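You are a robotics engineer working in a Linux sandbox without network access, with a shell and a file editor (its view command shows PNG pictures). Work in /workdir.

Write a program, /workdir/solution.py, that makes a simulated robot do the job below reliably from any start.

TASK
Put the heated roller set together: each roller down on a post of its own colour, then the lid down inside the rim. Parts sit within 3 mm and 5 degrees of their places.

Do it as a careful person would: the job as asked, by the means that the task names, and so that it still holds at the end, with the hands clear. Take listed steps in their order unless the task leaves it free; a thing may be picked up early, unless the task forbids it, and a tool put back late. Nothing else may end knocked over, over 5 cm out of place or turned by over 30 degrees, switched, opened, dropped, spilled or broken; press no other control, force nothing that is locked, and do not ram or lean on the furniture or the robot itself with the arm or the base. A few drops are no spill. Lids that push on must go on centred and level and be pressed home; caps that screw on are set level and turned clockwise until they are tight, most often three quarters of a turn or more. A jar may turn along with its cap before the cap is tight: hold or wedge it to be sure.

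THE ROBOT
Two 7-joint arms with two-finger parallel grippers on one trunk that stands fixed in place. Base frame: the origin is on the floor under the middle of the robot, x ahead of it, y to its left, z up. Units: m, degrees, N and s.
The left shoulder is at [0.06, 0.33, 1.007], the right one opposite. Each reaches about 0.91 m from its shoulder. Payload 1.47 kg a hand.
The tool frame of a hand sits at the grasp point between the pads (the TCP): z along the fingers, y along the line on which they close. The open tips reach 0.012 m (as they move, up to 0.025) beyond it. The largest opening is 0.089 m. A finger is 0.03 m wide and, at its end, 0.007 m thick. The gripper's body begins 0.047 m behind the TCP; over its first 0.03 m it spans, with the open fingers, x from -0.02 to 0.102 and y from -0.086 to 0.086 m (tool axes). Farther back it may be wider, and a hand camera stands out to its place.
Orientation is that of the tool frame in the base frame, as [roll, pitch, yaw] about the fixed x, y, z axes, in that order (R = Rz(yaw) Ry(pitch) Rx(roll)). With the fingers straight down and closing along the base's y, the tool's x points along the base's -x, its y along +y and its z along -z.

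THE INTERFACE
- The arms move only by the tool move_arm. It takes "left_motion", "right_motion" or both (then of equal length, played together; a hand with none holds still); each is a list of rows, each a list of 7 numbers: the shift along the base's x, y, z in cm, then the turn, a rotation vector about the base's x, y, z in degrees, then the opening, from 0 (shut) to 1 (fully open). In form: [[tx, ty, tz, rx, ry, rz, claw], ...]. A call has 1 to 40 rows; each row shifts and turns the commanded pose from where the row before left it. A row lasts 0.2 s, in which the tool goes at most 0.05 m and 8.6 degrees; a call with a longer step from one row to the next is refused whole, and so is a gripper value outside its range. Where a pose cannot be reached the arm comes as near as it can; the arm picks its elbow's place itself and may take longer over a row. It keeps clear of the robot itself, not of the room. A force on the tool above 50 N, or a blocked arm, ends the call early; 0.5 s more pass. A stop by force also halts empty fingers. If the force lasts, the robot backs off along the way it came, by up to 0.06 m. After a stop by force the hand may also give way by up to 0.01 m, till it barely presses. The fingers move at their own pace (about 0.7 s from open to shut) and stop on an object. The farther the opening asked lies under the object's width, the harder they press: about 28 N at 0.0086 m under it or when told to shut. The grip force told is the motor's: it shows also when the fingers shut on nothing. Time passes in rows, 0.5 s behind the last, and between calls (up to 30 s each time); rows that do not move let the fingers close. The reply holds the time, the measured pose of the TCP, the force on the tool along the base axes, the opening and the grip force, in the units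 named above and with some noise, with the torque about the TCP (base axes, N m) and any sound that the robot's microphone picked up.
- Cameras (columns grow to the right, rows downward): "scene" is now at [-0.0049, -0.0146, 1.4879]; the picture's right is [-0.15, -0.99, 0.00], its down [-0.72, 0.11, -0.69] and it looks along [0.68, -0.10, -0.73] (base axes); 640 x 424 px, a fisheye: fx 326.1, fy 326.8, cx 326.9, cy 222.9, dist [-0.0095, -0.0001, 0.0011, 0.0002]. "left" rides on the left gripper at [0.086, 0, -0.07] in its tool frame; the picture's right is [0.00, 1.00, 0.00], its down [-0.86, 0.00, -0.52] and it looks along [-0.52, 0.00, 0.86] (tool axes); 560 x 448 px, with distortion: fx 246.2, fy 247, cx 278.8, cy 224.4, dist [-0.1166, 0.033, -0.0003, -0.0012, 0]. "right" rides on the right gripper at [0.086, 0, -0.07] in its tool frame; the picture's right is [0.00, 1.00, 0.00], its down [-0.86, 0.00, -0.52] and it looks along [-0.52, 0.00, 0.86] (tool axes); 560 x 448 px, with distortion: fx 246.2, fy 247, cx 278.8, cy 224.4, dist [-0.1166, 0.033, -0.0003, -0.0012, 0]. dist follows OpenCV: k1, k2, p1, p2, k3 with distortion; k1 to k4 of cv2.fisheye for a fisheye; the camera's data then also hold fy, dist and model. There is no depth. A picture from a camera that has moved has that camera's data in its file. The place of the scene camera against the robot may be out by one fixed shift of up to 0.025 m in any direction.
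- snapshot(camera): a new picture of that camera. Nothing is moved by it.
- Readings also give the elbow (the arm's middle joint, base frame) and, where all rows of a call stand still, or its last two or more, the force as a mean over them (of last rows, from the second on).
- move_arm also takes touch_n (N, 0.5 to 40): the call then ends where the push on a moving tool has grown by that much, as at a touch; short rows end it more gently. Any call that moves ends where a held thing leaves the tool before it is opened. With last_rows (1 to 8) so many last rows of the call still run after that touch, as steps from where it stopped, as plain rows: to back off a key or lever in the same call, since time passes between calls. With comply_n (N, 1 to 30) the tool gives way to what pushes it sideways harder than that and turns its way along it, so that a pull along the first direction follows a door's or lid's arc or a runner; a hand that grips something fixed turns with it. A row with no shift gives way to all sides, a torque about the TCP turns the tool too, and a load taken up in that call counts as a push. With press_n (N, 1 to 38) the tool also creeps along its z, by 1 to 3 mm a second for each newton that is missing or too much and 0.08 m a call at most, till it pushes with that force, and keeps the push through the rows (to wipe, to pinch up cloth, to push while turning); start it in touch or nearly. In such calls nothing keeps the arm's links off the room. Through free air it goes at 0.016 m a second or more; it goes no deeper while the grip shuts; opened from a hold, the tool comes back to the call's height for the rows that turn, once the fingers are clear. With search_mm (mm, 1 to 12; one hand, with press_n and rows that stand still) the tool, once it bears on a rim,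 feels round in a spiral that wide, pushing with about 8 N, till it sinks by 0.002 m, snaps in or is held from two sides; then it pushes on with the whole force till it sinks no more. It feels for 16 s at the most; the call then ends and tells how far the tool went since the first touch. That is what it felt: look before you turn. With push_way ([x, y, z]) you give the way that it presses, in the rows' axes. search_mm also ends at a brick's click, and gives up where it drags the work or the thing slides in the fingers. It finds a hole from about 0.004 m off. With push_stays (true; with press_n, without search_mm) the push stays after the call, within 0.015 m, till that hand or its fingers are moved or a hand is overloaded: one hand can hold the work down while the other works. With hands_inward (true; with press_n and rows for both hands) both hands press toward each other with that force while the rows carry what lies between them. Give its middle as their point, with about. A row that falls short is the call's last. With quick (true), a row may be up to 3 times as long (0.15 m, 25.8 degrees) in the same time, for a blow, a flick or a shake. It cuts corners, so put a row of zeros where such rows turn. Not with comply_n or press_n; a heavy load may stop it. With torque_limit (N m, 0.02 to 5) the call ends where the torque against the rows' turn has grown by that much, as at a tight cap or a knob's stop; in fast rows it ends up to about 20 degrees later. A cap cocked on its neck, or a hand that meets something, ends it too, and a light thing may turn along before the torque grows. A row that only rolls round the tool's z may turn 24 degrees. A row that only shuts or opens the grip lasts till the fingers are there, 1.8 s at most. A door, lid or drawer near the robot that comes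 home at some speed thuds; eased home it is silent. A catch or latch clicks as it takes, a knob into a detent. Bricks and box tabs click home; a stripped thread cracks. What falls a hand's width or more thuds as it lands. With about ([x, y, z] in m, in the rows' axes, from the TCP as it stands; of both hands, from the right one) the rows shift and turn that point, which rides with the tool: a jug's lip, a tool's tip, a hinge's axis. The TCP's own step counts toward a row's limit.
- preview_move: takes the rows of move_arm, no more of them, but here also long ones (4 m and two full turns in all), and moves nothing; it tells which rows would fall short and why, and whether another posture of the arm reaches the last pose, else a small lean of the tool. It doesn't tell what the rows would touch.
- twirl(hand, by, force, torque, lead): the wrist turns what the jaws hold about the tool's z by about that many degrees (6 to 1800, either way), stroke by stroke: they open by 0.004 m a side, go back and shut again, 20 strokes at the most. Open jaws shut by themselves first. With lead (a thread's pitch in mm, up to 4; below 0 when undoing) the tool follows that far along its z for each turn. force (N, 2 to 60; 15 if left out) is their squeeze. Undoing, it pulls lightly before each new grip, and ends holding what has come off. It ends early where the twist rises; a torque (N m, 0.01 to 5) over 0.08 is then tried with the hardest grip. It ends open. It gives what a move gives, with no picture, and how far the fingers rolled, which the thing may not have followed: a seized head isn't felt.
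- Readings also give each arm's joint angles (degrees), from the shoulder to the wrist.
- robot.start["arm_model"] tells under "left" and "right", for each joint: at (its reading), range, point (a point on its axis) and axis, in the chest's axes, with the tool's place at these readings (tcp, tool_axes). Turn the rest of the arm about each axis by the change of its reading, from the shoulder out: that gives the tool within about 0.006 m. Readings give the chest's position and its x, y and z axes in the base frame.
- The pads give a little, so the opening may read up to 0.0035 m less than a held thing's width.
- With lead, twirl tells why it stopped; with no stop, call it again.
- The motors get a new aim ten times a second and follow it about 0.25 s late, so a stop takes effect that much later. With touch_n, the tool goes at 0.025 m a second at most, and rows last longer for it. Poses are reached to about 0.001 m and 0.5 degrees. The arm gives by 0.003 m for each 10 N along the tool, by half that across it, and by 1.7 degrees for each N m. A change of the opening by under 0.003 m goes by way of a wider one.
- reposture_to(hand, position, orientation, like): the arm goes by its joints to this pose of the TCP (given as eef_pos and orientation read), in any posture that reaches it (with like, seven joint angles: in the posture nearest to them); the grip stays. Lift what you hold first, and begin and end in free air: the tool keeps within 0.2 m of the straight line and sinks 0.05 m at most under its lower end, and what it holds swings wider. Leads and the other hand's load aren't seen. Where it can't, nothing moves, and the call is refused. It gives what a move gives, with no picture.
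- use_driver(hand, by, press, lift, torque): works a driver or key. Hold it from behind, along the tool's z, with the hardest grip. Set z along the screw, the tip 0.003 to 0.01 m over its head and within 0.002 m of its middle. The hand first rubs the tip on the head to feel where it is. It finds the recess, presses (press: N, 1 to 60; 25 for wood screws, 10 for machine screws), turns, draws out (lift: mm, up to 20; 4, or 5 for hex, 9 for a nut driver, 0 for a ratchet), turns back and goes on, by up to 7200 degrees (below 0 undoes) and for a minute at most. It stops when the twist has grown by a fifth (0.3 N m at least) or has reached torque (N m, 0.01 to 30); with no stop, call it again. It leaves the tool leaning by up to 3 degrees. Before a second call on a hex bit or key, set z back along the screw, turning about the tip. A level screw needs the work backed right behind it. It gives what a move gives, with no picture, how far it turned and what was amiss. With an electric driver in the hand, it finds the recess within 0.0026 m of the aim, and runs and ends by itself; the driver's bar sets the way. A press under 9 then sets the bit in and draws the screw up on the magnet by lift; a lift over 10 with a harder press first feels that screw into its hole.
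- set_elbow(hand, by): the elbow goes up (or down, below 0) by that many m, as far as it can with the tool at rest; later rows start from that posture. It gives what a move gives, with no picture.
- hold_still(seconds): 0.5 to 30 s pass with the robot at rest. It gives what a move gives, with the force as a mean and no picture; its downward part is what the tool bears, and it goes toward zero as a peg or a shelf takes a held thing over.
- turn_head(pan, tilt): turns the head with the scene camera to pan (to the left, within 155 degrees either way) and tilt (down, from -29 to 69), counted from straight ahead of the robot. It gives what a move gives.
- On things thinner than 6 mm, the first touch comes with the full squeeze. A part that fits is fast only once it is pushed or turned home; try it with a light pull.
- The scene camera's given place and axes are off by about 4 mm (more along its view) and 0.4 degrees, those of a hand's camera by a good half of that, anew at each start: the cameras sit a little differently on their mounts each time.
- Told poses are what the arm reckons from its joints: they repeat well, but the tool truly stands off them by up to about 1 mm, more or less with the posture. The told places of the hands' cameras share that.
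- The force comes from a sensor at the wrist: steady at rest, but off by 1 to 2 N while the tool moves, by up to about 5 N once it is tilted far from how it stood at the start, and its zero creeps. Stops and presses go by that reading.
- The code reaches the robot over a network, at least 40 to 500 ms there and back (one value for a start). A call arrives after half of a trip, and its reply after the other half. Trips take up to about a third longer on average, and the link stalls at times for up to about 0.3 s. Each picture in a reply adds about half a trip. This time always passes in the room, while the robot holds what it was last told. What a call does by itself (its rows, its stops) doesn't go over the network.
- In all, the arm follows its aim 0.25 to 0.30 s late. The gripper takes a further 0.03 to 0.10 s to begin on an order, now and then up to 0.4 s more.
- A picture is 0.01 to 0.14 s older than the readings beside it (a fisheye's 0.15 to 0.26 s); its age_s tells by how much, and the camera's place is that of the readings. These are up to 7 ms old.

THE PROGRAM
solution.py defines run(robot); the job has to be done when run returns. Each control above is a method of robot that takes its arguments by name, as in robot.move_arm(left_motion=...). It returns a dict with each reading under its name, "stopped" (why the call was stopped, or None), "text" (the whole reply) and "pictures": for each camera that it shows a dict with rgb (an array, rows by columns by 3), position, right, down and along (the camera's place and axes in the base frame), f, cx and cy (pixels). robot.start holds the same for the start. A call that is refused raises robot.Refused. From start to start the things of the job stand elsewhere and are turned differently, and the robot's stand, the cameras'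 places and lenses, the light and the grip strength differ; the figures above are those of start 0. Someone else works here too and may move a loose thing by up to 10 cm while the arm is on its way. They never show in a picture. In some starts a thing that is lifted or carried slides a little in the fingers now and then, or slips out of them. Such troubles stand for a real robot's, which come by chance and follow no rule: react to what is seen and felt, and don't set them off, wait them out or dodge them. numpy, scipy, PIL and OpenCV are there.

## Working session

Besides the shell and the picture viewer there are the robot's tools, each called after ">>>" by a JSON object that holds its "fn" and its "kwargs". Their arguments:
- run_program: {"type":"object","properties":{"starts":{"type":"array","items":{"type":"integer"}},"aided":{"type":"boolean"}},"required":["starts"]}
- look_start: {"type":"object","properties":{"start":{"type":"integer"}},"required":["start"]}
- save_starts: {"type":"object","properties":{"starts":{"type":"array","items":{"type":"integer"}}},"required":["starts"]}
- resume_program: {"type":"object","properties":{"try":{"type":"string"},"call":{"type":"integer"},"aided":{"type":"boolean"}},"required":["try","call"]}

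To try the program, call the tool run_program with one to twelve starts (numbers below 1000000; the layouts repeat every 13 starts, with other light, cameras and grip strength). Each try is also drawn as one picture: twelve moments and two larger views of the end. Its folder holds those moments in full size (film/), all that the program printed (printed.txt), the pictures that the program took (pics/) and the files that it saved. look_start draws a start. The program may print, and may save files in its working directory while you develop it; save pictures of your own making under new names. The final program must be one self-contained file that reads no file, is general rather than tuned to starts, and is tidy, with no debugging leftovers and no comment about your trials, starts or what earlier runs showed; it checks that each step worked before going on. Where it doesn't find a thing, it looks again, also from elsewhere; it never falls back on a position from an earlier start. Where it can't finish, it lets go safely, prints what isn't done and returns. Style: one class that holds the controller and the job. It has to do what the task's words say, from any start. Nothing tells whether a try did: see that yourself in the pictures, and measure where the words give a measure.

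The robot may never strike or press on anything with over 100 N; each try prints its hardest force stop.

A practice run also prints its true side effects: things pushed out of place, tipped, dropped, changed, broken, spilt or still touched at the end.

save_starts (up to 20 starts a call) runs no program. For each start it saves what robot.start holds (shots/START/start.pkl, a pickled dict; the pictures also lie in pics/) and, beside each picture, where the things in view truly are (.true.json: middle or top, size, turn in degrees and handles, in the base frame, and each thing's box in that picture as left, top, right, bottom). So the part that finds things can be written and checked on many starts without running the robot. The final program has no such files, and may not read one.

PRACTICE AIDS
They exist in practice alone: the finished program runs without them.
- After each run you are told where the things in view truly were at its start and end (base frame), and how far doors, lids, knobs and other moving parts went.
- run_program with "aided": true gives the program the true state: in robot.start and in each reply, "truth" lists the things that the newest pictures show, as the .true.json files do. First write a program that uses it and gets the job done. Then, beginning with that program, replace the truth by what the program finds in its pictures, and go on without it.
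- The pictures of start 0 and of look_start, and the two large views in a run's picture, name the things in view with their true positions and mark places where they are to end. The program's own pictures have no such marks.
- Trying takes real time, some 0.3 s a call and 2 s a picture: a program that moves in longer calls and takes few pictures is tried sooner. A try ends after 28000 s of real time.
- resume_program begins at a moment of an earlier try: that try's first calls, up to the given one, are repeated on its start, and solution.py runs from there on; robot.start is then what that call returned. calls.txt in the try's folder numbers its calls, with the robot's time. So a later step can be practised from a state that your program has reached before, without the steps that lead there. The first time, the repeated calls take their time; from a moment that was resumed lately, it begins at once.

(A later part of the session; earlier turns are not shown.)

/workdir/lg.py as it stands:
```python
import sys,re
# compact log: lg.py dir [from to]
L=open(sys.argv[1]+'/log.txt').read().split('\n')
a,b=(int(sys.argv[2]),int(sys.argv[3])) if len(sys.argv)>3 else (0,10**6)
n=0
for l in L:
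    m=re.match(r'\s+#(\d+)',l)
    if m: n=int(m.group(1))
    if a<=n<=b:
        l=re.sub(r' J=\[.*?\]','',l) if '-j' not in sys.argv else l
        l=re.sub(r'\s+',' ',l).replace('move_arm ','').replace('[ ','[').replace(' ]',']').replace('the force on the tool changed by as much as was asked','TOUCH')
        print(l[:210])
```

```bash
cd /workdir && for n in 7 10; do echo "== $n"; python lg.py runs/011_start$n | grep -E "^plan \[.*\] [a-z]|RAISED|^DROP|^set_on|^feel.*short=[1-9][0-9]" -B0 | grep -v "None$" | sed -E 's/\[[0-9.]+s\] //; s/ yaw[-0-9.]+//' | cut -c1-200; done; python lg.py runs/011_start7 | grep -B3 "not where" | grep -E "find_part|snap"; python lg.py runs/011_start10 | grep -B3 "not where" | grep -E "find_part|snap"
```

```text
== 7
plan large [0.5333 -0.2432 0.741] ax[0. 0. 1.] right cost=0.0 grasp=[0.5333 -0.2432 0.797] [7.5 25. -0.] open=0.062 post=0 place=[0.6447 -0.3405 0.8392] [0. 25. -0.]
--
DROP large at [0.0102 0.058 0.] seated []
--
plan small [0.7197 -0.1556 0.7528] ax[-0.166 0.986 -0.] right cost=24.1 grasp=[0.7199 -0.1236 0.7639] [9.6 7.5 -0.] open=0.087 post=None place=[0.6697 -0.1654 0.7655] [82.5 20. -0.]
--
--
plan small [0.7008 -0.1723 0.7534] ax[-0.991 0.131 -0.] right cost=24.8 grasp=[0.6497 -0.1656 0.7705] [-7.5 15. 0.] open=0.049 post=None place=[0.6499 -0.1737 0.7706] [15. 15. 0.]
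--
--
plan large [0.8317 -0.2202 0.7606] ax[-0.094 0.996 -0.] right cost=26.7 grasp=[0.8202 -0.1709 0.7772] [-88.5 9.2 22.8] open=0.062 post=None place=[0.5262 -0.4136 0.7779] [-15. 10. 0.]
--
--
plan large [0.575 -0.4224 0.7598] ax[-0.991 0.131 -0.] right cost=17.1 grasp=[0.5248 -0.4157 0.7687] [-7.5 55. 0.] open=0.062 post=None place=[0.5505 -0.2122 0.7916] [45. -35. 0.]
--
pick RAISED RuntimeError('the large roller is not where it was')
--
plan large [0.5721 -0.4454 0.76] ax[-0.989 0.148 0.] right cost=12.6 grasp=[0.5223 -0.4379 0.7687] [-8.5 55. 0.] open=0.062 post=None place=[0.5529 -0.2173 0.7914] [7.5 -35. 0.]
--
--
plan small [0.6995 -0.1609 0.753] ax[-0.966 -0.258 0.] right cost=19.7 grasp=[0.6495 -0.1742 0.7705] [15. 15. 0.] open=0.049 post=None place=[0.6498 -0.1737 0.771] [15. 15. -0.]
--
--
plan small [0.6999 -0.1602 0.7535] ax[-0.966 -0.259 0.] right cost=25.2 grasp=[0.6545 -0.1723 0.7675] [15. 0. 0.] open=0.049 post=None place=[0.6543 -0.1725 0.7675] [15. 0. 0.]
--
--
plan small [0.6987 -0.1604 0.7535] ax[-0.966 -0.259 -0.] right cost=31.5 grasp=[0.6571 -0.1741 0.772] [16.3 -9.9 7.6] open=0.049 post=None place=[0.6572 -0.1701 0.7722] [7.5 -10. -0.]
--
--
plan small [0.7006 -0.1632 0.7534] ax[-0.991 -0.131 0.] right cost=36.2 grasp=[0.6545 -0.1693 0.7715] [7.5 25. 0.] open=0.049 post=None place=[0.6544 -0.1704 0.7716] [7.5 25. -0.]
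--
plan small [0.7009 -0.1564 0.753] ax[-0.991 -0.133 0.] right cost=36.9 grasp=[0.6546 -0.1627 0.7715] [7.7 25. 0.] open=0.049 post=None place=[0.6543 -0.1705 0.772] [7.5 25. 0.]
--
--
plan small [0.7004 -0.1637 0.7534] ax[-0.991 -0.131 0.] right cost=42.8 grasp=[0.651 -0.1702 0.7697] [7.5 10. 0.] open=0.049 post=None place=[0.6515 -0.1732 0.7698] [15. 10. 0.]
--
pick RAISED RuntimeError('the small roller is not where it was')
--
plan small [0.702 -0.1747 0.7531] ax[-0.993 -0.12 0.] right cost=22.1 grasp=[0.6558 -0.1803 0.7715] [6.9 25. 0.] open=0.049 post=None place=[0.6543 -0.1704 0.7719] [7.5 25. -0.]
--
--
plan small [0.7002 -0.1643 0.7535] ax[-0.991 -0.131 -0.] right cost=27.8 grasp=[0.6508 -0.1708 0.7697] [7.5 10. 0.] open=0.049 post=None place=[0.6515 -0.1732 0.7697] [15. 10. -0.]
--
--
plan small [0.6995 -0.1601 0.7535] ax[-0.966 -0.259 0.] right cost=33.2 grasp=[0.6541 -0.1723 0.7675] [15. 0. 0.] open=0.049 post=None place=[0.6543 -0.1725 0.7675] [15. 0. 0.]
--
--
plan small [0.6998 -0.1611 0.7535] ax[-0.966 -0.259 -0.] right cost=38.8 grasp=[0.6807 -0.1662 0.7717] [15. 35. 0.] open=0.049 post=None place=[0.6806 -0.1654 0.7717] [15. 35. 0.]
--
--
plan small [0.7002 -0.1601 0.7535] ax[-0.966 -0.259 -0.] right cost=44.3 grasp=[0.6706 -0.1713 0.7653] [105. 15. -0.] open=0.087 post=None place=[0.6687 -0.1726 0.7651] [82.5 20. -0.]
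--
--
plan small [0.7005 -0.1722 0.7534] ax[-0.991 0.131 -0.] right cost=45.3 grasp=[0.6539 -0.1661 0.7675] [-7.5 0. 0.] open=0.049 post=None place=[0.6543 -0.1725 0.7675] [15. 0. -0.]
--
--
plan small [0.6987 -0.161 0.7534] ax[-0.966 -0.259 0.] right cost=54.4 grasp=[0.6679 -0.1678 0.7639] [-75. 7.5 0.] open=0.087 post=None place=[0.6667 -0.1659 0.7651] [-45. 20. 0.]
--
pick RAISED RuntimeError('the small roller is not where it was')
--
plan small [0.6968 -0.1522 0.7529] ax[-0.967 -0.254 -0.] left cost=24.7 grasp=[0.6455 -0.1629 0.7728] [16.7 14.9 -7.8] open=0.049 post=None place=[0.55 0.0895 0.7736] [-22.5 15. 0.]
--
--
plan small [0.5981 0.0689 0.7534] ax[-0.924 0.383 0.] left cost=19.0 grasp=[0.542 0.0922 0.7693] [-22.5 55. 0.] open=0.049 post=None place=[0.5714 0.0657 0.8018] [-82.5 -35. 0.]
--
--
plan large [0.5425 -0.2197 0.741] ax[0. 0. 1.] right cost=0.5 grasp=[0.5425 -0.2197 0.797] [15. 25. -0.] open=0.062 post=0 place=[0.6449 -0.3404 0.8392] [0. 25. -0.]
--
DROP large at [-0.1019 -0.0219 -0.] seated []
--
plan large [0.6222 -0.3108 0.7878] ax[0.248 0.005 0.969] right cost=3.1 grasp=[0.6361 -0.3105 0.842] [77.5 22.3 15.4] open=0.062 post=0 place=[0.6446 -0.3405 0.8389] [0. 25. -0.]
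--
plan large [0.6608 -0.0545 0.741] ax[0. 0. 1.] right cost=1.9 grasp=[0.6608 -0.0545 0.797] [52.5 15. -0.] open=0.062 post=1 place=[0.6435 -0.2849 0.8385] [60. 15. -0.]
--
plan medium [0.6411 0.0126 0.741] ax[0. 0. 1.] right cost=0.4 grasp=[0.6411 0.0126 0.797] [30. 25. -0.] open=0.055 post=4 place=[0.757 -0.3375 0.839] [0. 25. -0.]
--
DROP medium at [0.0823 -0.0457 0.] seated [0, 1]
--
plan medium [0.8131 -0.3356 0.7825] ax[-0.005 0.003 1.] right cost=1.2 grasp=[0.8128 -0.3354 0.8385] [-31.7 25.3 0.] open=0.055 post=4 place=[0.7568 -0.3375 0.8387] [0. 25. -0.]
--
plan medium [0.5655 -0.1355 0.741] ax[0. 0. 1.] right cost=0.5 grasp=[0.5655 -0.1355 0.797] [22.5 25. -0.] open=0.055 post=2 place=[0.7009 -0.339 0.8388] [0. 25. -0.]
--
plan medium [0.5319 0.0041 0.741] ax[0. 0. 1.] right cost=0.9 grasp=[0.5319 0.0041 0.797] [37.5 25. -0.] open=0.055 post=5 place=[0.7552 -0.2815 0.8386] [0. 25. -0.]
--
plan medium [0.7409 -0.1075 0.741] ax[0. 0. 1.] right cost=0.9 grasp=[0.7409 -0.1075 0.797] [15. 25. -0.] open=0.055 post=5 place=[0.7554 -0.2815 0.8385] [0. 25. -0.]
--
plan small [0.5728 0.0841 0.741] ax[0. 0. 1.] right cost=1.4 grasp=[0.5728 0.0841 0.797] [37.5 25. -0.] open=0.049 post=6 place=[0.8125 -0.3362 0.8386] [0. 25. -0.]
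--
plan small [0.7046 0.1133 0.741] ax[0. 0. 1.] right cost=1.5 grasp=[0.7046 0.1133 0.797] [37.5 30. -0.] open=0.049 post=7 place=[0.8109 -0.2802 0.8383] [7.5 30. -0.]
--
plan lid [0.7004 -0.548 0.7405] ax[0. 0. 1.] right cost=0.1 grasp=[0.7004 -0.548 0.85] [-24.3 20. -0.] open=0.046 post=None place=[0.7282 -0.3101 0.8921] [1.3 20. 0.]
== 10
plan large [0.7139 0.0824 0.7388] ax[0. 0. 1.] right cost=0.0 grasp=[0.7139 0.0824 0.7948] [30. 25. -0.] open=0.062 post=1 place=[0.7939 -0.3562 0.8369] [0. 25. -0.]
--
pick RAISED RuntimeError('the fingers did not close on the large roller')
--
plan large [0.6189 -0.1296 0.7388] ax[0. 0. 1.] right cost=0.5 grasp=[0.6189 -0.1296 0.7948] [22.5 25. -0.] open=0.062 post=1 place=[0.794 -0.3562 0.8368] [0. 25. -0.]
--
DROP large at [0.0789 0.0157 0.] seated []
--
plan large [0.6468 -0.2996 0.8002] ax[0.088 -0.996 0.001] right cost=30.9 grasp=[0.6431 -0.316 0.8193] [95. -0.1 -15.] open=0.050 post=None place=[0.6647 -0.1476 0.7775] [15. 0. -0.]
--
--
plan large [0.681 -0.1434 0.7578] ax[-0.966 -0.259 -0.] right cost=19.3 grasp=[0.6535 -0.1507 0.7665] [15. 55. 0.] open=0.062 post=None place=[0.5584 -0.1778 0.7672] [-7.5 -35. -0.]
--
pick RAISED RuntimeError('the large roller is not where it was')
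--
plan large [0.6988 -0.209 0.7574] ax[-0.968 -0.253 0.] left cost=23.8 grasp=[0.666 -0.2082 0.7643] [-75.4 52.5 -0.] open=0.087 post=None place=[0.6247 0.0773 0.7684] [-90. 20. 0.]
--
--
plan large [0.6561 0.0729 0.7577] ax[-1. 0. -0.] left cost=24.3 grasp=[0.6066 0.0729 0.7672] [-0. 15. 0.] open=0.062 post=None place=[0.6081 0.0803 0.7672] [-22.5 15. 0.]
--
--
plan large [0.6526 0.062 0.7577] ax[-0.924 0.383 -0.] right cost=26.9 grasp=[0.6108 0.0813 0.7717] [161.8 -29.7 8.6] open=0.062 post=None place=[0.7107 -0.1766 0.7849] [0. 60. -0.]
--
plan large [0.658 0.0658 0.7579] ax[-0.909 0.417 0.] right cost=25.1 grasp=[0.6087 0.0905 0.7718] [159.6 -29.7 8.6] open=0.062 post=None place=[0.6368 -0.157 0.7939] [22.5 60. -0.]
--
--
plan large [0.6496 -0.1489 0.7388] ax[-0. -0. 1.] right cost=0.0 grasp=[0.6496 -0.1489 0.7948] [19. 25. -0.] open=0.062 post=1 place=[0.794 -0.3559 0.8368] [0. 25. -0.]
--
plan large [0.7686 0.0518 0.7388] ax[0. 0. 1.] right cost=2.4 grasp=[0.7686 0.0518 0.7948] [30. 30. -0.] open=0.062 post=0 place=[0.7976 -0.3001 0.8371] [60. 30. -0.]
--
plan medium [0.7219 -0.0848 0.7388] ax[0. 0. 1.] right cost=0.5 grasp=[0.7219 -0.0848 0.7948] [22.5 25. -0.] open=0.055 post=5 place=[0.6822 -0.3491 0.8372] [0. 25. -0.]
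--
plan medium [0.5422 -0.0986 0.7388] ax[0. 0. 1.] right cost=0.5 grasp=[0.5422 -0.0986 0.7948] [22.5 25. -0.] open=0.055 post=3 place=[0.7379 -0.3522 0.8378] [0. 25. -0.]
--
DROP medium at [0.0389 -0.0174 0.] seated [0, 1, 5]
--
plan medium [0.6641 -0.2764 0.7808] ax[-0. 0.012 1.] right cost=2.1 grasp=[0.6641 -0.2758 0.8368] [-12.9 25.2 -0.7] open=0.055 post=3 place=[0.7382 -0.352 0.8368] [-0. 25. 0.]
--
DROP medium at [0.0218 -0.0143 0.] seated [0, 1, 5]
--
plan medium [0.7557 -0.2663 0.8022] ax[-0.902 -0.417 -0.11] right cost=22.8 grasp=[0.7059 -0.2922 0.8161] [25.4 1.3 7.5] open=0.055 post=None place=[0.6778 -0.1575 0.7744] [15. -5. 0.]
--
--
plan medium [0.731 -0.1432 0.7543] ax[-0.966 -0.259 0.] right cost=17.9 grasp=[0.6866 -0.1551 0.7669] [15. 55. 0.] open=0.055 post=None place=[0.5597 -0.169 0.7848] [37.5 -35. -0.]
--
--
plan medium [0.5508 -0.176 0.7388] ax[0. 0. 1.] right cost=0.5 grasp=[0.5508 -0.176 0.7948] [15.1 25. -0.] open=0.055 post=3 place=[0.7381 -0.3518 0.8368] [0. 25. -0.]
--
pick RAISED RuntimeError('a roller is not where it was')
--
plan medium [0.5503 -0.1763 0.801] ax[-0. -0. -1.] right cost=22.7 grasp=[0.545 -0.1778 0.7669] [15.4 55. -0.] open=0.055 post=None place=[0.5472 -0.1773 0.7681] [15. -35. -0.]
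--
--
plan medium [0.5797 -0.1668 0.7542] ax[-0.966 -0.259 -0.] right cost=16.6 grasp=[0.5256 -0.1813 0.7669] [15. 55. 0.] open=0.055 post=None place=[0.5597 -0.1689 0.7948] [37.5 -35. -0.]
--
pick RAISED RuntimeError('the medium roller is not where it was')
--
plan medium [0.5872 -0.1649 0.7539] ax[-0.971 -0.237 -0.] left cost=14.5 grasp=[0.533 -0.1782 0.7691] [-166.3 -30. -0.] open=0.055 post=None place=[0.5639 -0.1408 0.7946] [-45. 60. -0.]
--
--
plan medium [0.5993 -0.1527 0.7388] ax[-0. 0. 1.] right cost=1.0 grasp=[0.5993 -0.1527 0.7948] [14.6 25. -0.] open=0.055 post=3 place=[0.7382 -0.3519 0.837] [-0. 25. 0.]
--
plan medium [0.8256 -0.1106 0.7388] ax[0. 0. 1.] right cost=1.1 grasp=[0.8256 -0.1106 0.7948] [15. 30. -0.] open=0.055 post=2 place=[0.7414 -0.2965 0.8369] [0. 30. -0.]
--
plan medium [0.896 0.124 0.7388] ax[0. 0. 1.] left cost=9.0 grasp=[0.8913 0.1253 0.7997] [-15. 45. -0.] open=0.055 post=None place=[0.6202 0.0753 0.7997] [-22.5 45. -0.]
--
--
plan medium [0.6247 0.0744 0.7388] ax[0. -0. 1.] right cost=1.4 grasp=[0.6247 0.0744 0.7948] [33.7 25. -0.] open=0.055 post=4 place=[0.6859 -0.2923 0.8373] [0. 25. -0.]
--
plan small [0.5331 0.0444 0.7388] ax[0. 0. 1.] right cost=1.4 grasp=[0.5331 0.0444 0.7948] [37.5 25. -0.] open=0.049 post=7 place=[0.6262 -0.3448 0.8377] [0. 25. -0.]
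--
plan small [0.6203 -0.0247 0.7388] ax[0. 0. 1.] right cost=1.4 grasp=[0.6203 -0.0247 0.7948] [30. 25. -0.] open=0.049 post=6 place=[0.63 -0.2884 0.8374] [7.5 25. -0.]
--
plan lid [0.6362 -0.5808 0.7389] ax[-0. -0. 1.] right cost=0.8 grasp=[0.6362 -0.5808 0.8484] [-74.7 20. 0.] open=0.046 post=None place=[0.7122 -0.322 0.891] [-3.9 19.9 -0.1]
 #91 snap 27 right
 find_part large n=1 count=8 share=0.22 [0.5745 -0.4261 0.7599] ax[-0.988 0.154 -0.] yaw-98.9
 #187 snap 52 right
 find_part small n=1 count=16 share=0.42 [0.6995 -0.1663 0.7534] ax[-0.99 -0.141 0.] yaw-81.9
 #294 snap 79 right
 find_part small n=1 count=18 share=0.47 [0.698 -0.1592 0.7534] ax[-0.967 -0.256 -0.] yaw104.8
 #89 snap 30 right
 find_part large n=1 count=0 share=0.00 [0.681 -0.1434 0.7578] ax[-0.966 -0.259 -0.] yaw-75.0
 #282 snap 85 right
 #319 snap 97 right
 find_part medium n=1 count=33 share=0.41 [0.5807 -0.1654 0.7543] ax[-0.972 -0.233 -0.] yaw-76.5
```

```bash
cd /workdir && ls && wc -l src/* && cat build.py && cat src/a_geometry.py
```

```text
T.py
aided.py
build.py
cam.py
dbg_tail.py
drops.py
ex_base.py
hook_drop.py
lg.py
m.png
m0.png
m1.png
m2.png
mont.py
o1.txt
o2.txt
pics
rec.py
rp.py
runs
shots
sim.py
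solution.py
src
src_old
src_v1
start0
t1.py
t10.py
t11.py
t12.py
t13.py
t14.py
t2.py
t3.py
t4.py
t5.py
t6.py
t7.py
t8.py
t9.py
tab.py
  270 src/a_geometry.py
  278 src/b_pictures.py
  133 src/c_parts.py
  720 src/d_job.py
 1401 total
import glob,sys
s='\n\n'.join(open(f).read().rstrip('\n')+'\n' for f in sorted(glob.glob('/workdir/src/[a-d]_*.py')))
if '--debug' in sys.argv:
    s+=open('/workdir/dbg_tail.py').read()
    for a in sys.argv[2:]: s+='\n'+open(a).read()
open('/workdir/solution.py','w').write(s)
compile(s,'solution.py','exec')
print(len(s.split('\n')),'lines')
"""Puts the heated roller set together: rollers onto their posts, then the lid into the rim.

Lengths are in metres and angles in degrees. A pose is a pair (origin, axes) in the base frame.
The origin of every part is the middle of its underside, and its z axis points up through it.
"""
from types import SimpleNamespace

import cv2
import numpy as np
from scipy.optimize import least_squares
from scipy.spatial.transform import Rotation

UP = np.array([0.0, 0.0, 1.0])

# The parts. The rollers are listed in the order of the leaflet.
RADIUS = {'large': 0.019, 'medium': 0.0155, 'small': 0.0125}
ROLLER_HEIGHT, CAP_SHARE, DOT_RADIUS = 0.063, 0.62, 0.003
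DECK, RIM_TOP, POST_TOP = 0.042, 0.050, 0.090
POSTS = [(kind, np.array([u, v, DECK]))
         for kind, u in (('large', -0.084), ('medium', -0.028), ('medium', 0.028), ('small', 0.084))
         for v in (-0.028, 0.028)]
POST_RADIUS, DISC_MARGIN = 0.008, 0.003
RIM_INNER, RIM_OUTER = np.array([0.1173, 0.0613]), np.array([0.1233, 0.0673])
LID_HALF, LID_WALL, LID_BEVEL, LID_HEIGHT = np.array([0.1144, 0.0584]), 0.072, 0.006, 0.078
HANDLE_HALF, HANDLE_TOP = np.array([0.030, 0.009]), 0.098
NAME = {'lid': 'lid', **{kind: kind + ' roller' for kind in RADIUS}}

# The area that is searched, and how far a fit may move a part that lies flat or anyhow.
WORK_MIDDLE, WORK_HALF = np.array([0.70, -0.10, 0.0]), (0.30, 0.68)
FLAT, ANYHOW = (0.004, 0.004, 0.001, 0.1, 0.1, 4), (0.004, 0.004, 0.004, 4, 4, 4)

# Colours as (log red/green, log blue/green) against grey, and as weights on red, green and blue.
CHROMA = {'large': (0.60, 0.17), 'medium': (0.33, 0.55), 'small': (-0.95, -0.06), 'lid': (0.11, 0.17)}
TINT = {'large': (1, -1, 0), 'medium': (0.4, -1, 0.6), 'small': (-1, 0.6, 0.4), 'lid': (0.4, -1, 0.6)}
WHITE = {'large': (0, 1, 0), 'medium': (0, 1, 0), 'small': (1, 0, 0)}
BRIGHT = np.full(3, 1 / 3)

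# The robot.
OTHER = {'left': 'right', 'right': 'left'}
SIDE = {'left': 1, 'right': -1}
OPENING = 0.0889
ARM_LENGTH, WRIST_BACK, WRIST_ASIDE = 0.645, 0.2467, 0.076
FINGERS_DOWN = np.diag([1.0, -1.0, -1.0])
CAMERA_AT = np.array([0.0858, 0.0, -0.0704])
ELBOW_UP = [20, -20, -28, 125, -10, 63, -5]
TOUCH = 6

# Where the hands look from, as x, y, height over the table, heading and tilt: two rounds.
STATIONS = [
    {'left': [(0.60, 0.22, 0.30, 0, 25), (0.62, 0.08, 0.26, -75, 25),
              (0.56, 0.02, 0.24, 35, 15), (0.68, -0.02, 0.22, -25, 45)],
     'right': [(0.60, -0.45, 0.30, 0, 25), (0.60, -0.12, 0.28, 80, 25),
               (0.58, -0.10, 0.24, -30, 15), (0.70, -0.12, 0.22, 20, 45)]},
    {'left': [(0.58, 0.48, 0.26, 20, 25), (0.74, 0.24, 0.22, 0, 40), (0.50, 0.12, 0.22, -90, 20)],
     'right': [(0.58, -0.62, 0.26, -20, 25), (0.74, -0.34, 0.22, 0, 40), (0.50, -0.24, 0.22, 90, 20)]}]


# ---------------------------------------------------------------- geometry

def unit(v):
    return v / np.maximum(np.linalg.norm(v, axis=-1, keepdims=True), 1e-12)


def wrap(angle):
    return (angle + 180) % 360 - 180


def bearing(v):
    return np.degrees(np.arctan2(v[..., 1], v[..., 0]))


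def lean(axis):
    """Angle between a direction and the vertical."""
    return np.degrees(np.arccos(np.clip(axis[2], -1, 1)))


def apart(a, b):
    """Horizontal distance."""
    return np.linalg.norm(np.asarray(a)[..., :2] - np.asarray(b)[..., :2], axis=-1)


def at_height(point, z):
    return np.array([point[0], point[1], z])


def yawed(angle):
    c, s = np.cos(np.radians(angle)), np.sin(np.radians(angle))
    return np.array([[c, -s, 0], [s, c, 0], [0, 0, 1]])


HEADINGS = np.array([yawed(angle) for angle in np.arange(0, 360, 7.5)])


def turn_between(a, b):
    """The smallest rotation that takes direction a to direction b."""
    return Rotation.align_vectors([b], [a])[0].as_matrix()


def placed(pose, points):
    return pose[0] + np.asarray(points) @ pose[1].T


def compose(a, b):
    return placed(a, b[0]), a[1] @ b[1]


def inverse(pose):
    return -pose[1].T @ pose[0], pose[1].T


def raised(pose, by):
    return pose[0] + by * UP, pose[1]


def nudged(pose, change, about=None):
    """The pose shifted along and turned round the axes of a frame; changes may come in rows."""
    origin, axes = about or pose
    turn = axes @ Rotation.from_rotvec(change[..., 3:], degrees=True).as_matrix() @ np.linalg.inv(axes)
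    return origin + change[..., :3] @ axes.T + turn @ (pose[0] - origin), turn @ pose[1]


def grid(xs, ys, zs):
    return np.array(np.meshgrid(xs, ys, zs), float).reshape(3, -1).T


def circle(radius, z, count=24):
    """Corners of a level circle, anticlockwise."""
    a = np.arange(count) * 2 * np.pi / count
    return np.c_[radius * np.cos(a), radius * np.sin(a), np.full(count, z)]


def rectangle(half, z):
    """Corners of a level rectangle, anticlockwise."""
    return np.c_[np.array([[1, -1], [1, 1], [-1, 1], [-1, -1]]) * half, np.full(4, z)]


def hand_axes(heading, tilt, roll=0.0):
    """Tool axes with the fingers leaning from straight down towards the heading, camera ahead."""
    return Rotation.from_euler('ZYX', [heading, -tilt, roll], degrees=True).as_matrix() @ FINGERS_DOWN


def hand_angles(axes):
    """Heading, tilt and roll of these tool axes."""
    rise = np.clip(axes[..., 2, :], -1, 1).T
    return np.stack([bearing(axes[..., 0]), *np.degrees([np.arcsin(rise[0]), np.arctan2(-rise[1], -rise[2])])], -1)


def workable(axes):
    """Whether the wrist can be asked for these tool axes."""
    _, tilt, roll = hand_angles(axes).T
    return (-43 < tilt) & (tilt < 63) & (np.abs(roll) < 36)


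def tip_length(width):
    """How far the fingertips reach beyond the TCP at this opening."""
    return 0.025 - 0.013 * (max(width - 0.01, 0) / 0.079) ** 2


def tip_depth(width, axes):
    """How far the lowest corner of the fingertips lies under the TCP."""
    return np.abs(axes[..., 2, :]) @ [0.015, width / 2 + 0.007, tip_length(width)]


def finger_parts(width):
    """Convex pieces of both fingers, as points on their surface in the tool frame."""
    y, z, span = width / 2, tip_length(width), np.linspace
    parts = [grid(span(-0.015, 0.015, 5), [y, y + 0.007], span(z - 0.040, z, 6)),
             grid(span(-0.009, 0.009, 3), [y + 0.007, y + 0.013], span(z - 0.045, z - 0.009, 5)),
             grid(span(-0.016, 0.016, 3), [y, y + 0.017], [z - 0.070, z - 0.052, z - 0.040]),
             np.vstack([grid([-0.008, 0.008], [y + 0.017 + 0.032 * t],
                             [z - 0.043 - 0.027 * t, z - 0.058 - 0.027 * t]) for t in span(0, 1, 4)])]
    return parts + [part * [1, -1, 1] for part in parts]


def hand_points(width):
    """Points on the surface of the fingers, gripper body, plug, camera and wrist."""
    span = np.linspace
    return np.vstack(finger_parts(width) + [
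        grid(span(-0.022, 0.022, 3), span(-0.054, 0.054, 9), [-0.047]),
        grid([-0.033, 0.033], span(-0.054, 0.054, 9), [-0.060]),
        grid([-0.042, 0.042], span(-0.05, 0.05, 7), span(-0.08, -0.26, 10)),
        grid([-0.060, -0.045], [-0.02, 0, 0.02], span(-0.075, -0.135, 5)),
        grid([0.066, 0.085, 0.104], [-0.02, 0, 0.02], [-0.100, -0.075, -0.055])])


def clearance(points, obstacles):
    """Least distance from each set of points to prisms (pose, half sides, rounding, top height)."""
    least = np.full(points.shape[:-1], 1.0)
    for (origin, axes), half, rounding, top in obstacles:
        q = np.abs((points[..., :2] - origin[:2]) @ axes[:2, :2]) - half
        beside = np.linalg.norm(np.maximum(q, 0), axis=-1) + np.minimum(q.max(-1), 0) - rounding
        over = points[..., 2] - top
        outside = np.hypot(np.maximum(beside, 0), np.maximum(over, 0))
        least = np.minimum(least, outside + np.minimum(np.maximum(beside, over), 0))
    return least.min(-1)


# ---------------------------------------------------------------- models of the parts
# An outline lists edge points. Each has a place, a direction, colour weights under which its left
# is the lighter side, a face that must look towards the camera and one that must look away.

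def edge_points(a, b, weights, seen, hidden):
    count = max(int(np.linalg.norm(b - a) / 0.009), 1)
    return [[a + (b - a) * (i + 0.5) / count, unit(b - a), weights, seen, hidden] for i in range(count)]


def painted(loop, weights):
    """Outline of a level patch of colour."""
    loop = loop.mean(0) + (loop - loop.mean(0)) / (np.cos(np.pi / len(loop)) if len(loop) > 4 else 1)
    return np.array([point for a, b in zip(loop, np.roll(loop, -1, 0))
                     for point in edge_points(a, b, weights, UP, -UP)])


def solid(loops, weights):
    """Outline of the convex body through these loops, the lowest first."""
    corners, normals = np.vstack(loops), {}
    rings = np.arange(len(corners)).reshape(len(loops), -1).tolist()
    faces = [[low[k - 1], low[k], high[k], high[k - 1]]
             for low, high in zip(rings, rings[1:]) for k in range(len(low))]
    for face in faces + [rings[-1], rings[0][::-1]]:
        a, b, c = corners[face[:3]]
        normals.update(dict.fromkeys(zip(face, face[1:] + face[:1]), unit(np.cross(b - a, c - b))))
    return np.array([point for (a, b), normal in normals.items()
                     for point in edge_points(corners[a], corners[b], weights, normal, normals[b, a])])


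def cap_outline(kind, foot=np.zeros(3)):
    return np.vstack([painted(foot + circle(CAP_SHARE * RADIUS[kind], ROLLER_HEIGHT, 32), WHITE[kind]),
                      painted(foot + circle(DOT_RADIUS, ROLLER_HEIGHT, 10), (0, -1, 0))])


def roller_model(kind):
    loops = circle(RADIUS[kind], 0), circle(RADIUS[kind], ROLLER_HEIGHT)
    body = solid(loops, TINT[kind])
    collar = painted(circle(CAP_SHARE * RADIUS[kind], ROLLER_HEIGHT, 12)[::-1], TINT[kind])
    return SimpleNamespace(corners=np.vstack(loops), core=grid([0], [0], [0.008, 0.026, 0.044]),
                           rough=np.vstack([body, collar]), fine=np.vstack([body, cap_outline(kind)]))


def lid_model():
    loops = rectangle(LID_HALF, 0), rectangle(LID_HALF, LID_WALL), rectangle(LID_HALF - LID_BEVEL, LID_HEIGHT)
    body = solid(loops, TINT['lid'])
    return SimpleNamespace(corners=np.vstack([*loops, rectangle(HANDLE_HALF, HANDLE_TOP)]),
                           core=grid([-0.09, 0, 0.09], [-0.04, 0.04], [LID_HEIGHT]), rough=body[::2], fine=body)


def heater_model():
    loops = rectangle(RIM_OUTER, 0), rectangle(RIM_OUTER, RIM_TOP)
    outer, inner = solid(loops, BRIGHT), painted(rectangle(RIM_INNER, RIM_TOP), -BRIGHT)
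    near_inner = inner.copy()
    near_inner[:, 4] = np.cross(UP, inner[:, 1])
    return SimpleNamespace(corners=np.vstack(loops), core=grid([-0.1, 0, 0.1], [-0.04, 0.04], [DECK]),
                           rough=inner[::2], fine=np.vstack([outer[outer[:, 3, 2] > 0.9], near_inner]))


def disc(i):
    """Corners of the coloured disc under a post."""
    kind, foot = POSTS[i]
    return foot + circle(RADIUS[kind] + DISC_MARGIN, 0)


def on_deck(i, seated):
    """Corners of a post, or of the roller that is seated on it."""
    kind, foot = POSTS[i]
    return foot + (MODEL[kind].corners if seated else np.vstack([circle(POST_RADIUS, z, 8) for z in (0, POST_TOP - DECK)]))


MODEL = {'lid': lid_model(), 'heater': heater_model(), **{kind: roller_model(kind) for kind in RADIUS}}
```

```bash
cd /workdir && cat src/b_pictures.py
```

```text
# ---------------------------------------------------------------- pictures

def grey_of(rgb):
    """The picture's colour cast: red, green and blue of its commonest neutral tone."""
    pixels = cv2.blur(rgb.astype(np.float32), (3, 3))[:300:3, ::3].reshape(-1, 3)
    pixels = pixels[(pixels.min(1) > 40) & (pixels.max(1) < 245)]
    chroma = np.log(pixels[:, [0, 2]] / pixels[:, [1]])
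    counts, edges, _ = np.histogram2d(*chroma.T, bins=35, range=[[-0.35, 0.35]] * 2)
    peak = np.unravel_index(cv2.GaussianBlur(counts, (0, 0), 1).argmax(), counts.shape)
    near = np.linalg.norm(chroma - edges[list(peak)] - 0.01, axis=1) < 0.05
    red, blue = np.exp(np.median(chroma[near], axis=0))
    return np.array([red, 1, blue], np.float32)


def make_view(picture, hand, tool, width, grey):
    """A hand camera's picture, balanced for colour, with its geometry and a mask of the hand."""
    rgb = picture['rgb'].astype(np.float32) / grey
    rgb /= np.median(rgb[:260:4, ::4, 1])
    soft = cv2.GaussianBlur(rgb, (0, 0), 0.7) + 0.03
    u, _, vt = np.linalg.svd(np.array([picture['right'], picture['down'], picture['along']]).T)
    view = SimpleNamespace(
        hand=hand, tool=tool, told=(np.array(picture['position'], float), u @ vt), rgb=rgb,
        tone=np.log(np.dstack([soft[..., 0] / soft[..., 1], soft[..., 2] / soft[..., 1], soft.mean(2)])),
        focal=np.array([picture['f'], picture['fy']]), middle=np.array([picture['cx'], picture['cy']]),
        dist=np.array(picture['dist'], float), free=np.zeros(rgb.shape[:2], np.float32))
    view.pose = view.told
    view.free[2:int(view.middle[1] + 0.63 * view.focal[1]), 2:-2] = 1
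    return without(view, [placed(tool, part) for part in finger_parts(width)], 7)


def project(view, points, pose=None):
    origin, axes = pose or view.pose
    q = (np.asarray(points) - origin) @ axes
    x, y = (q[..., i] / np.maximum(q[..., 2], 1e-3) for i in (0, 1))
    k1, k2, p1, p2, k3 = view.dist
    r2 = np.minimum(x * x + y * y, 4.0)
    radial = 1 + r2 * (k1 + r2 * (k2 + r2 * k3))
    u = x * radial + 2 * p1 * x * y + p2 * (r2 + 2 * x * x)
    v = y * radial + 2 * p2 * x * y + p1 * (r2 + 2 * y * y)
    pixels = np.clip(np.stack([u, v], -1) * view.focal + view.middle, -2000, 2000)
    return np.where(q[..., 2:] > 1e-3, pixels, -2000.0)


def rays(view, pixels):
    flat = ((np.asarray(pixels, float) - view.middle) / view.focal).reshape(-1, 1, 2)
    flat = cv2.undistortPointsIter(flat, np.eye(3), view.dist, None, None, (cv2.TERM_CRITERIA_COUNT, 30, 0))
    return unit(np.c_[flat[:, 0], np.ones(len(flat))] @ view.pose[1].T)


def on_level(view, pixels, z):
    """Where the rays of these pixels meet the level plane at height z."""
    ways = rays(view, pixels)
    return view.pose[0] + ways * ((z - view.pose[0][2]) / np.minimum(ways[:, 2:], -0.05))


def sample(image, pixels):
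    """Bilinear values of an image; zero outside it."""
    flat = pixels.reshape(-1, 2).astype(np.float32)
    padded = np.vstack([flat, np.zeros((1024 - len(flat) % 1024, 2), np.float32)]).reshape(-1, 1024, 2)
    values = cv2.remap(image, padded, None, cv2.INTER_LINEAR)
    return values.reshape(-1, *image.shape[2:])[:len(flat)].reshape(pixels.shape[:-1] + image.shape[2:])


def without(view, bodies, margin=3):
    """The view with the pixels of these convex bodies, and a margin round them, masked out."""
    mask = np.zeros(view.free.shape, np.uint8)
    for corners in bodies:
        q = (corners - view.pose[0]) @ view.pose[1]
        corners, q = corners[q[:, 2] > 0.01], q[q[:, 2] > 0.01]
        if len(q) >= 3:
            loop = corners[cv2.convexHull((q[:, :2] / q[:, 2:]).astype(np.float32), returnPoints=False).ravel()]
            steps = np.linspace(loop, np.roll(loop, -1, 0), 6, endpoint=False, axis=1).reshape(-1, 3)
            cv2.fillPoly(mask, [np.round(project(view, steps) * 8).astype(np.int32)], 1, shift=3)
    mask = cv2.dilate(mask, cv2.getStructuringElement(cv2.MORPH_ELLIPSE, (2 * margin + 1,) * 2))
    return SimpleNamespace(**{**vars(view), 'free': view.free * (1 - mask)})


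def likeness(tone, kind):
    """How much of a part's colour these tones have: 0 for grey or another hue, 1 for all of it."""
    if kind == 'heater':
        return np.max([np.clip(-2.5 * tone[..., 2] - 0.5, 0, 1)] + [likeness(tone, k) for k in RADIUS], axis=0)
    colour = np.array(CHROMA[kind])
    along = tone[..., :2] @ colour / (colour @ colour)
    across = np.abs(tone[..., :2] @ (colour[::-1] * [1, -1])) / (colour @ colour)
    return np.clip(along - 2 * np.maximum(across - 0.25 * along, 0), 0, 1).astype(np.float32)


def facing(view, pose, outline):
    """Which points of an outline show as edges from the camera; poses may come in rows."""
    eye = np.einsum('...i,...ij->...j', view.pose[0] - pose[0], pose[1])
    seen, hidden = (eye @ outline[:, k].T - (outline[:, k] * outline[:, 0]).sum(1) for k in (3, 4))
    return (seen > 0) & (hidden <= 0)


def contrast(views, images, poses, outline, step):
    """For each pose, how much more of the part's colour lies a step inside its outline than outside."""
    total, count = np.zeros((2, len(poses[0])))
    for view, image in zip(views, images):
        i, j = np.nonzero(facing(view, poses, outline))
        points, along = np.einsum('nab,nkb->kna', poses[1][i], outline[j, :2])
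        points += poses[0][i]
        outward = step * unit(np.cross(along, view.pose[0] - points))
        inside, outside = (sample(image, project(view, points + k * outward)) for k in (-1, 1))
        valid = inside[:, 1] * outside[:, 1]
        total += np.bincount(i, valid * (inside[:, 0] - outside[:, 0]), len(total))
        count += np.bincount(i, 0.25 + 0.75 * valid, len(total))
    return total / np.maximum(count, 1)


def search_pose(views, kind, pose, spread, about=None):
    """Searches widely for a part: scatters poses within the spread and breeds the best of them."""
    model, spread, random = MODEL[kind], np.array(spread, float), np.random.default_rng(0)
    images = [np.dstack([likeness(view.tone, kind), view.free]) for view in views]
    size = np.ptp(model.corners, axis=0).max()
    changes = random.uniform(-1, 1, (int(np.clip(4e5 * spread[0] * spread[1], 3000, 1e5)), 6)) * spread
    origins, axes = nudged(pose, changes, about)
    core = origins[:, None] + model.core @ axes.transpose(0, 2, 1)
    seen = np.array([sample(image, project(view, core)) for view, image in zip(views, images)])
    filled = (seen[..., 0] * seen[..., 1]).sum((0, 2)) / (seen[..., 1].sum((0, 2)) + len(model.core))
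    changes = changes[np.argsort(-filled)[:2500]]
    for step in np.geomspace(min(size / 9, 0.018), 0.0025, 9):
        score = contrast(views, images, nudged(pose, changes, about), model.rough, step)
        best = changes[np.argsort(-score)[:80]]
        stride = np.minimum(step * np.repeat([0.6, 60 / size], 3), spread / 4)
        changes = np.vstack([best, np.repeat(best, 8, axis=0) + random.normal(size=(640, 6)) * stride])
    return nudged(pose, best[0], about)


def find_edges(view, pose, outline, reach):
    """Searches across each predicted edge point for the step in colour that belongs to it."""
    points = placed(pose, outline[:, 0])
    pixels = project(view, points)
    along = unit(project(view, points + outline[:, 1] @ pose[1].T * 1e-3) - pixels)
    outward = along[:, ::-1] * [-1, 1]
    limit = np.maximum(reach * view.focal[0] / np.linalg.norm(points - view.pose[0], axis=1), 2.0)
    offsets = np.arange(-2 * np.ceil(limit.max()) - 3, 2 * np.ceil(limit.max()) + 4) / 2
    line = pixels[:, None] + offsets[:, None] * outward[:, None]
    colours = sum(sample(view.rgb, line + k * along[:, None]) for k in range(-2, 3)) / 5
    profile = np.einsum('nsc,nc->ns', colours, outline[:, 2])
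    step = (profile[:, :-4] - profile[:, 4:]) / (colours[:, 2:-2].mean((1, 2))[:, None] + 0.1)
    offsets = offsets[2:-2]
    score = step * (1 - 0.5 * (offsets / limit[:, None]) ** 2) * (np.abs(offsets) <= limit[:, None])
    best = np.clip(score.argmax(1), 1, len(offsets) - 2)
    before, peak, after = (step[np.arange(len(best)), best + k] for k in (-1, 0, 1))
    shift = np.clip((before - after) / np.minimum(before - 2 * peak + after, -1e-6) / 4, -0.5, 0.5)
    found = pixels + (offsets[best] + shift)[:, None] * outward
    return found, outward, (peak > 0.03) & (sample(view.free, found) > 0.9), limit


def fit_pose(sights, pose, spread, reaches, about=None):
    """Moves a part's pose till its edges lie on those in the pictures.

    sights: pairs of a view and the outline to look for in it.
    spread: how far the pose may be off (three shifts, three turns), in its own axes or about's.
    Returns the pose, how many edge points agree with it and what share of those in view that is,
    and how uncertain its six numbers remain.
    """
    x, agree, information = np.zeros(6), np.zeros(0, bool), np.eye(6)
    for reach in reaches:
        guess, seen = nudged(pose, x * spread, about), []
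        for view, outline in sights:
            shown = outline[facing(view, guess, outline)]
            shown = shown[sample(view.free, project(view, placed(guess, shown[:, 0]))) > 0.9]
            if len(shown):
                seen.append((view, shown[:, 0], *find_edges(view, guess, shown, reach)))
        if not seen:
            break

        def misses(change):
            trial = nudged(pose, change * spread, about)
            return np.concatenate([((project(view, placed(trial, points)) - found) * outward).sum(1)
                                   for view, points, found, outward, _, _ in seen])

        clear, limit = (np.concatenate([s[i] for s in seen]) for i in (4, 5))
        for softness in (1.0, 0.5, 0.3, 0.2):
            miss = misses(x)
            slope = np.array([(misses(x + 1e-3 * e) - miss) / 1e-3 for e in np.eye(6)]).T
            weight = clear / (1 + (miss / (softness * limit)) ** 2) ** 2
            information = slope.T @ (slope * weight[:, None]) + np.eye(6)
            x = x - np.linalg.solve(information, slope.T @ (weight * miss) + x)
        agree = clear & (np.abs(misses(x)) < 0.6 * limit)
    return SimpleNamespace(pose=nudged(pose, x * spread, about), count=agree.sum(),
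                           share=agree.sum() / max(len(agree), 1),
                           doubt=np.sqrt(np.diag(np.linalg.inv(information))) * spread)


def cap_score(view, centres, axes, kind):
    """How much the discs at these centres look like a cap: a red dot in white in a coloured ring."""
    ring = circle(RADIUS[kind], 0, 12) @ axes.T
    white, collar = (sample(view.tone, project(view, centres[..., None, :] + share * ring))
                     for share in (0.44, 0.81))
    dot = sample(view.tone, project(view, centres))
    coloured = np.percentile(likeness(collar, kind) - likeness(white, kind), 20, axis=-1)
    red = dot[..., 0] - np.median(white[..., 0], axis=-1)
    lighter = np.median(white[..., 2] - collar[..., 2], axis=-1)
    return coloured * (red > 0.15) * (lighter > 0.03)


def red_dots(view):
    """Pixels that are redder than what lies around them."""
    red = view.tone[..., 0]
    blob = np.max([cv2.GaussianBlur(red, (0, 0), s) - cv2.GaussianBlur(red, (0, 0), 2 * s)
                   for s in (1.0, 1.8, 3.2)], axis=0)
    peaks = (blob == cv2.dilate(blob, np.ones((5, 5)))) & (blob > 0.04) & (view.free > 0) & (red > 0.15)
    return np.argwhere(peaks)[:, ::-1].astype(float)


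def find_caps(view, heights):
    """The level roller caps in a picture, each tried at these heights and then fitted."""
    dots, caps = red_dots(view), []
    if not len(dots):
        return caps
    centres = np.array([on_level(view, dots, z) for z in heights])
    for kind in RADIUS:
        score = cap_score(view, centres, np.eye(3), kind)
        outline = cap_outline(kind, -ROLLER_HEIGHT * UP)
        for i in np.argsort(-score.max(0)):
            centre = centres[score[:, i].argmax(), i]
            if score[:, i].max() < 0.25:
                break
            if any(np.linalg.norm(cap.pixel - dots[i]) < cap.size for cap in caps):
                continue
            sight = centre, turn_between(UP, unit(view.pose[0] - centre))
            fit = fit_pose([(view, outline)], (centre, np.eye(3)), (0.003, 0.003, 0.03, 0, 0, 0),
                           (0.003, 0.0015), sight)
            distance = np.linalg.norm(fit.pose[0] - view.pose[0])
            wall = fit.pose[0] + 0.85 * RADIUS[kind] * unit(sight[1][:, 2] * [1, 1, 0]) - 0.012 * UP
            if fit.count >= 28 and distance < 0.6 and likeness(sample(view.tone, project(view, wall)), kind) > 0.3:
                caps.append(SimpleNamespace(kind=kind, view=view, pixel=project(view, fit.pose[0]),
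                                            centre=fit.pose[0], size=RADIUS[kind] * view.focal[0] / distance))
    return caps


def caps_at(view, z):
    """The caps whose size in the picture fits height z, with their centres put at that height."""
    drop = view.pose[0][2] - z
    caps = [cap for cap in find_caps(view, [z]) if abs(cap.centre[2] - z) < 0.10 * drop]
    for cap in caps:
        cap.centre = on_level(view, cap.pixel, z)[0]
    return caps


def group_caps(caps):
    """Sorts the caps seen in several pictures by the roller that they belong to, nearest view first."""
    groups = []
    for cap in sorted(caps, key=lambda cap: -cap.size / RADIUS[cap.kind]):
        near = [g for g in groups if g[0].kind == cap.kind and apart(g[0].centre, cap.centre) < 0.018]
        if near:
            near[0].append(cap)
        else:
            groups.append([cap])
    return groups


def calibrate(views, groups, z):
    """Finds how the cameras sit on their mounts, and the caps' height, from caps seen many ways."""
    hands = list(SIDE)
    seen = [[(i, cap.pixel) for i, group in enumerate(groups) for cap in group if cap.view is view]
            for view in views]
    mount_spread = np.repeat([0.0025, 0.25], 3)
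    starts = np.array([at_height(group[0].centre, z) for group in groups])

    def misses(x):
        mounts, slips, shifts = np.split(x[1:], [12, 12 + 3 * len(views)])
        centres = starts + 0.001 * np.c_[shifts.reshape(-1, 2), np.full(len(groups), x[0])]
        out = [mounts, slips]
        for view, slip, caps in zip(views, slips.reshape(-1, 3), seen):
            origin, axes = nudged(view.told, mounts.reshape(2, 6)[hands.index(view.hand)] * mount_spread)
            if caps:
                pixels = project(view, centres[[i for i, _ in caps]], (origin + 0.0004 * slip, axes))
                out.append((pixels - [pixel for _, pixel in caps]).ravel() / 0.25)
        return np.concatenate(out)

    x = np.zeros(13 + 3 * len(views) + 2 * len(groups))
    x = least_squares(misses, x, loss='soft_l1', f_scale=2.0, max_nfev=60).x
    return dict(zip(hands, x[1:13].reshape(2, 6) * mount_spread)), z + 0.001 * x[0]
```

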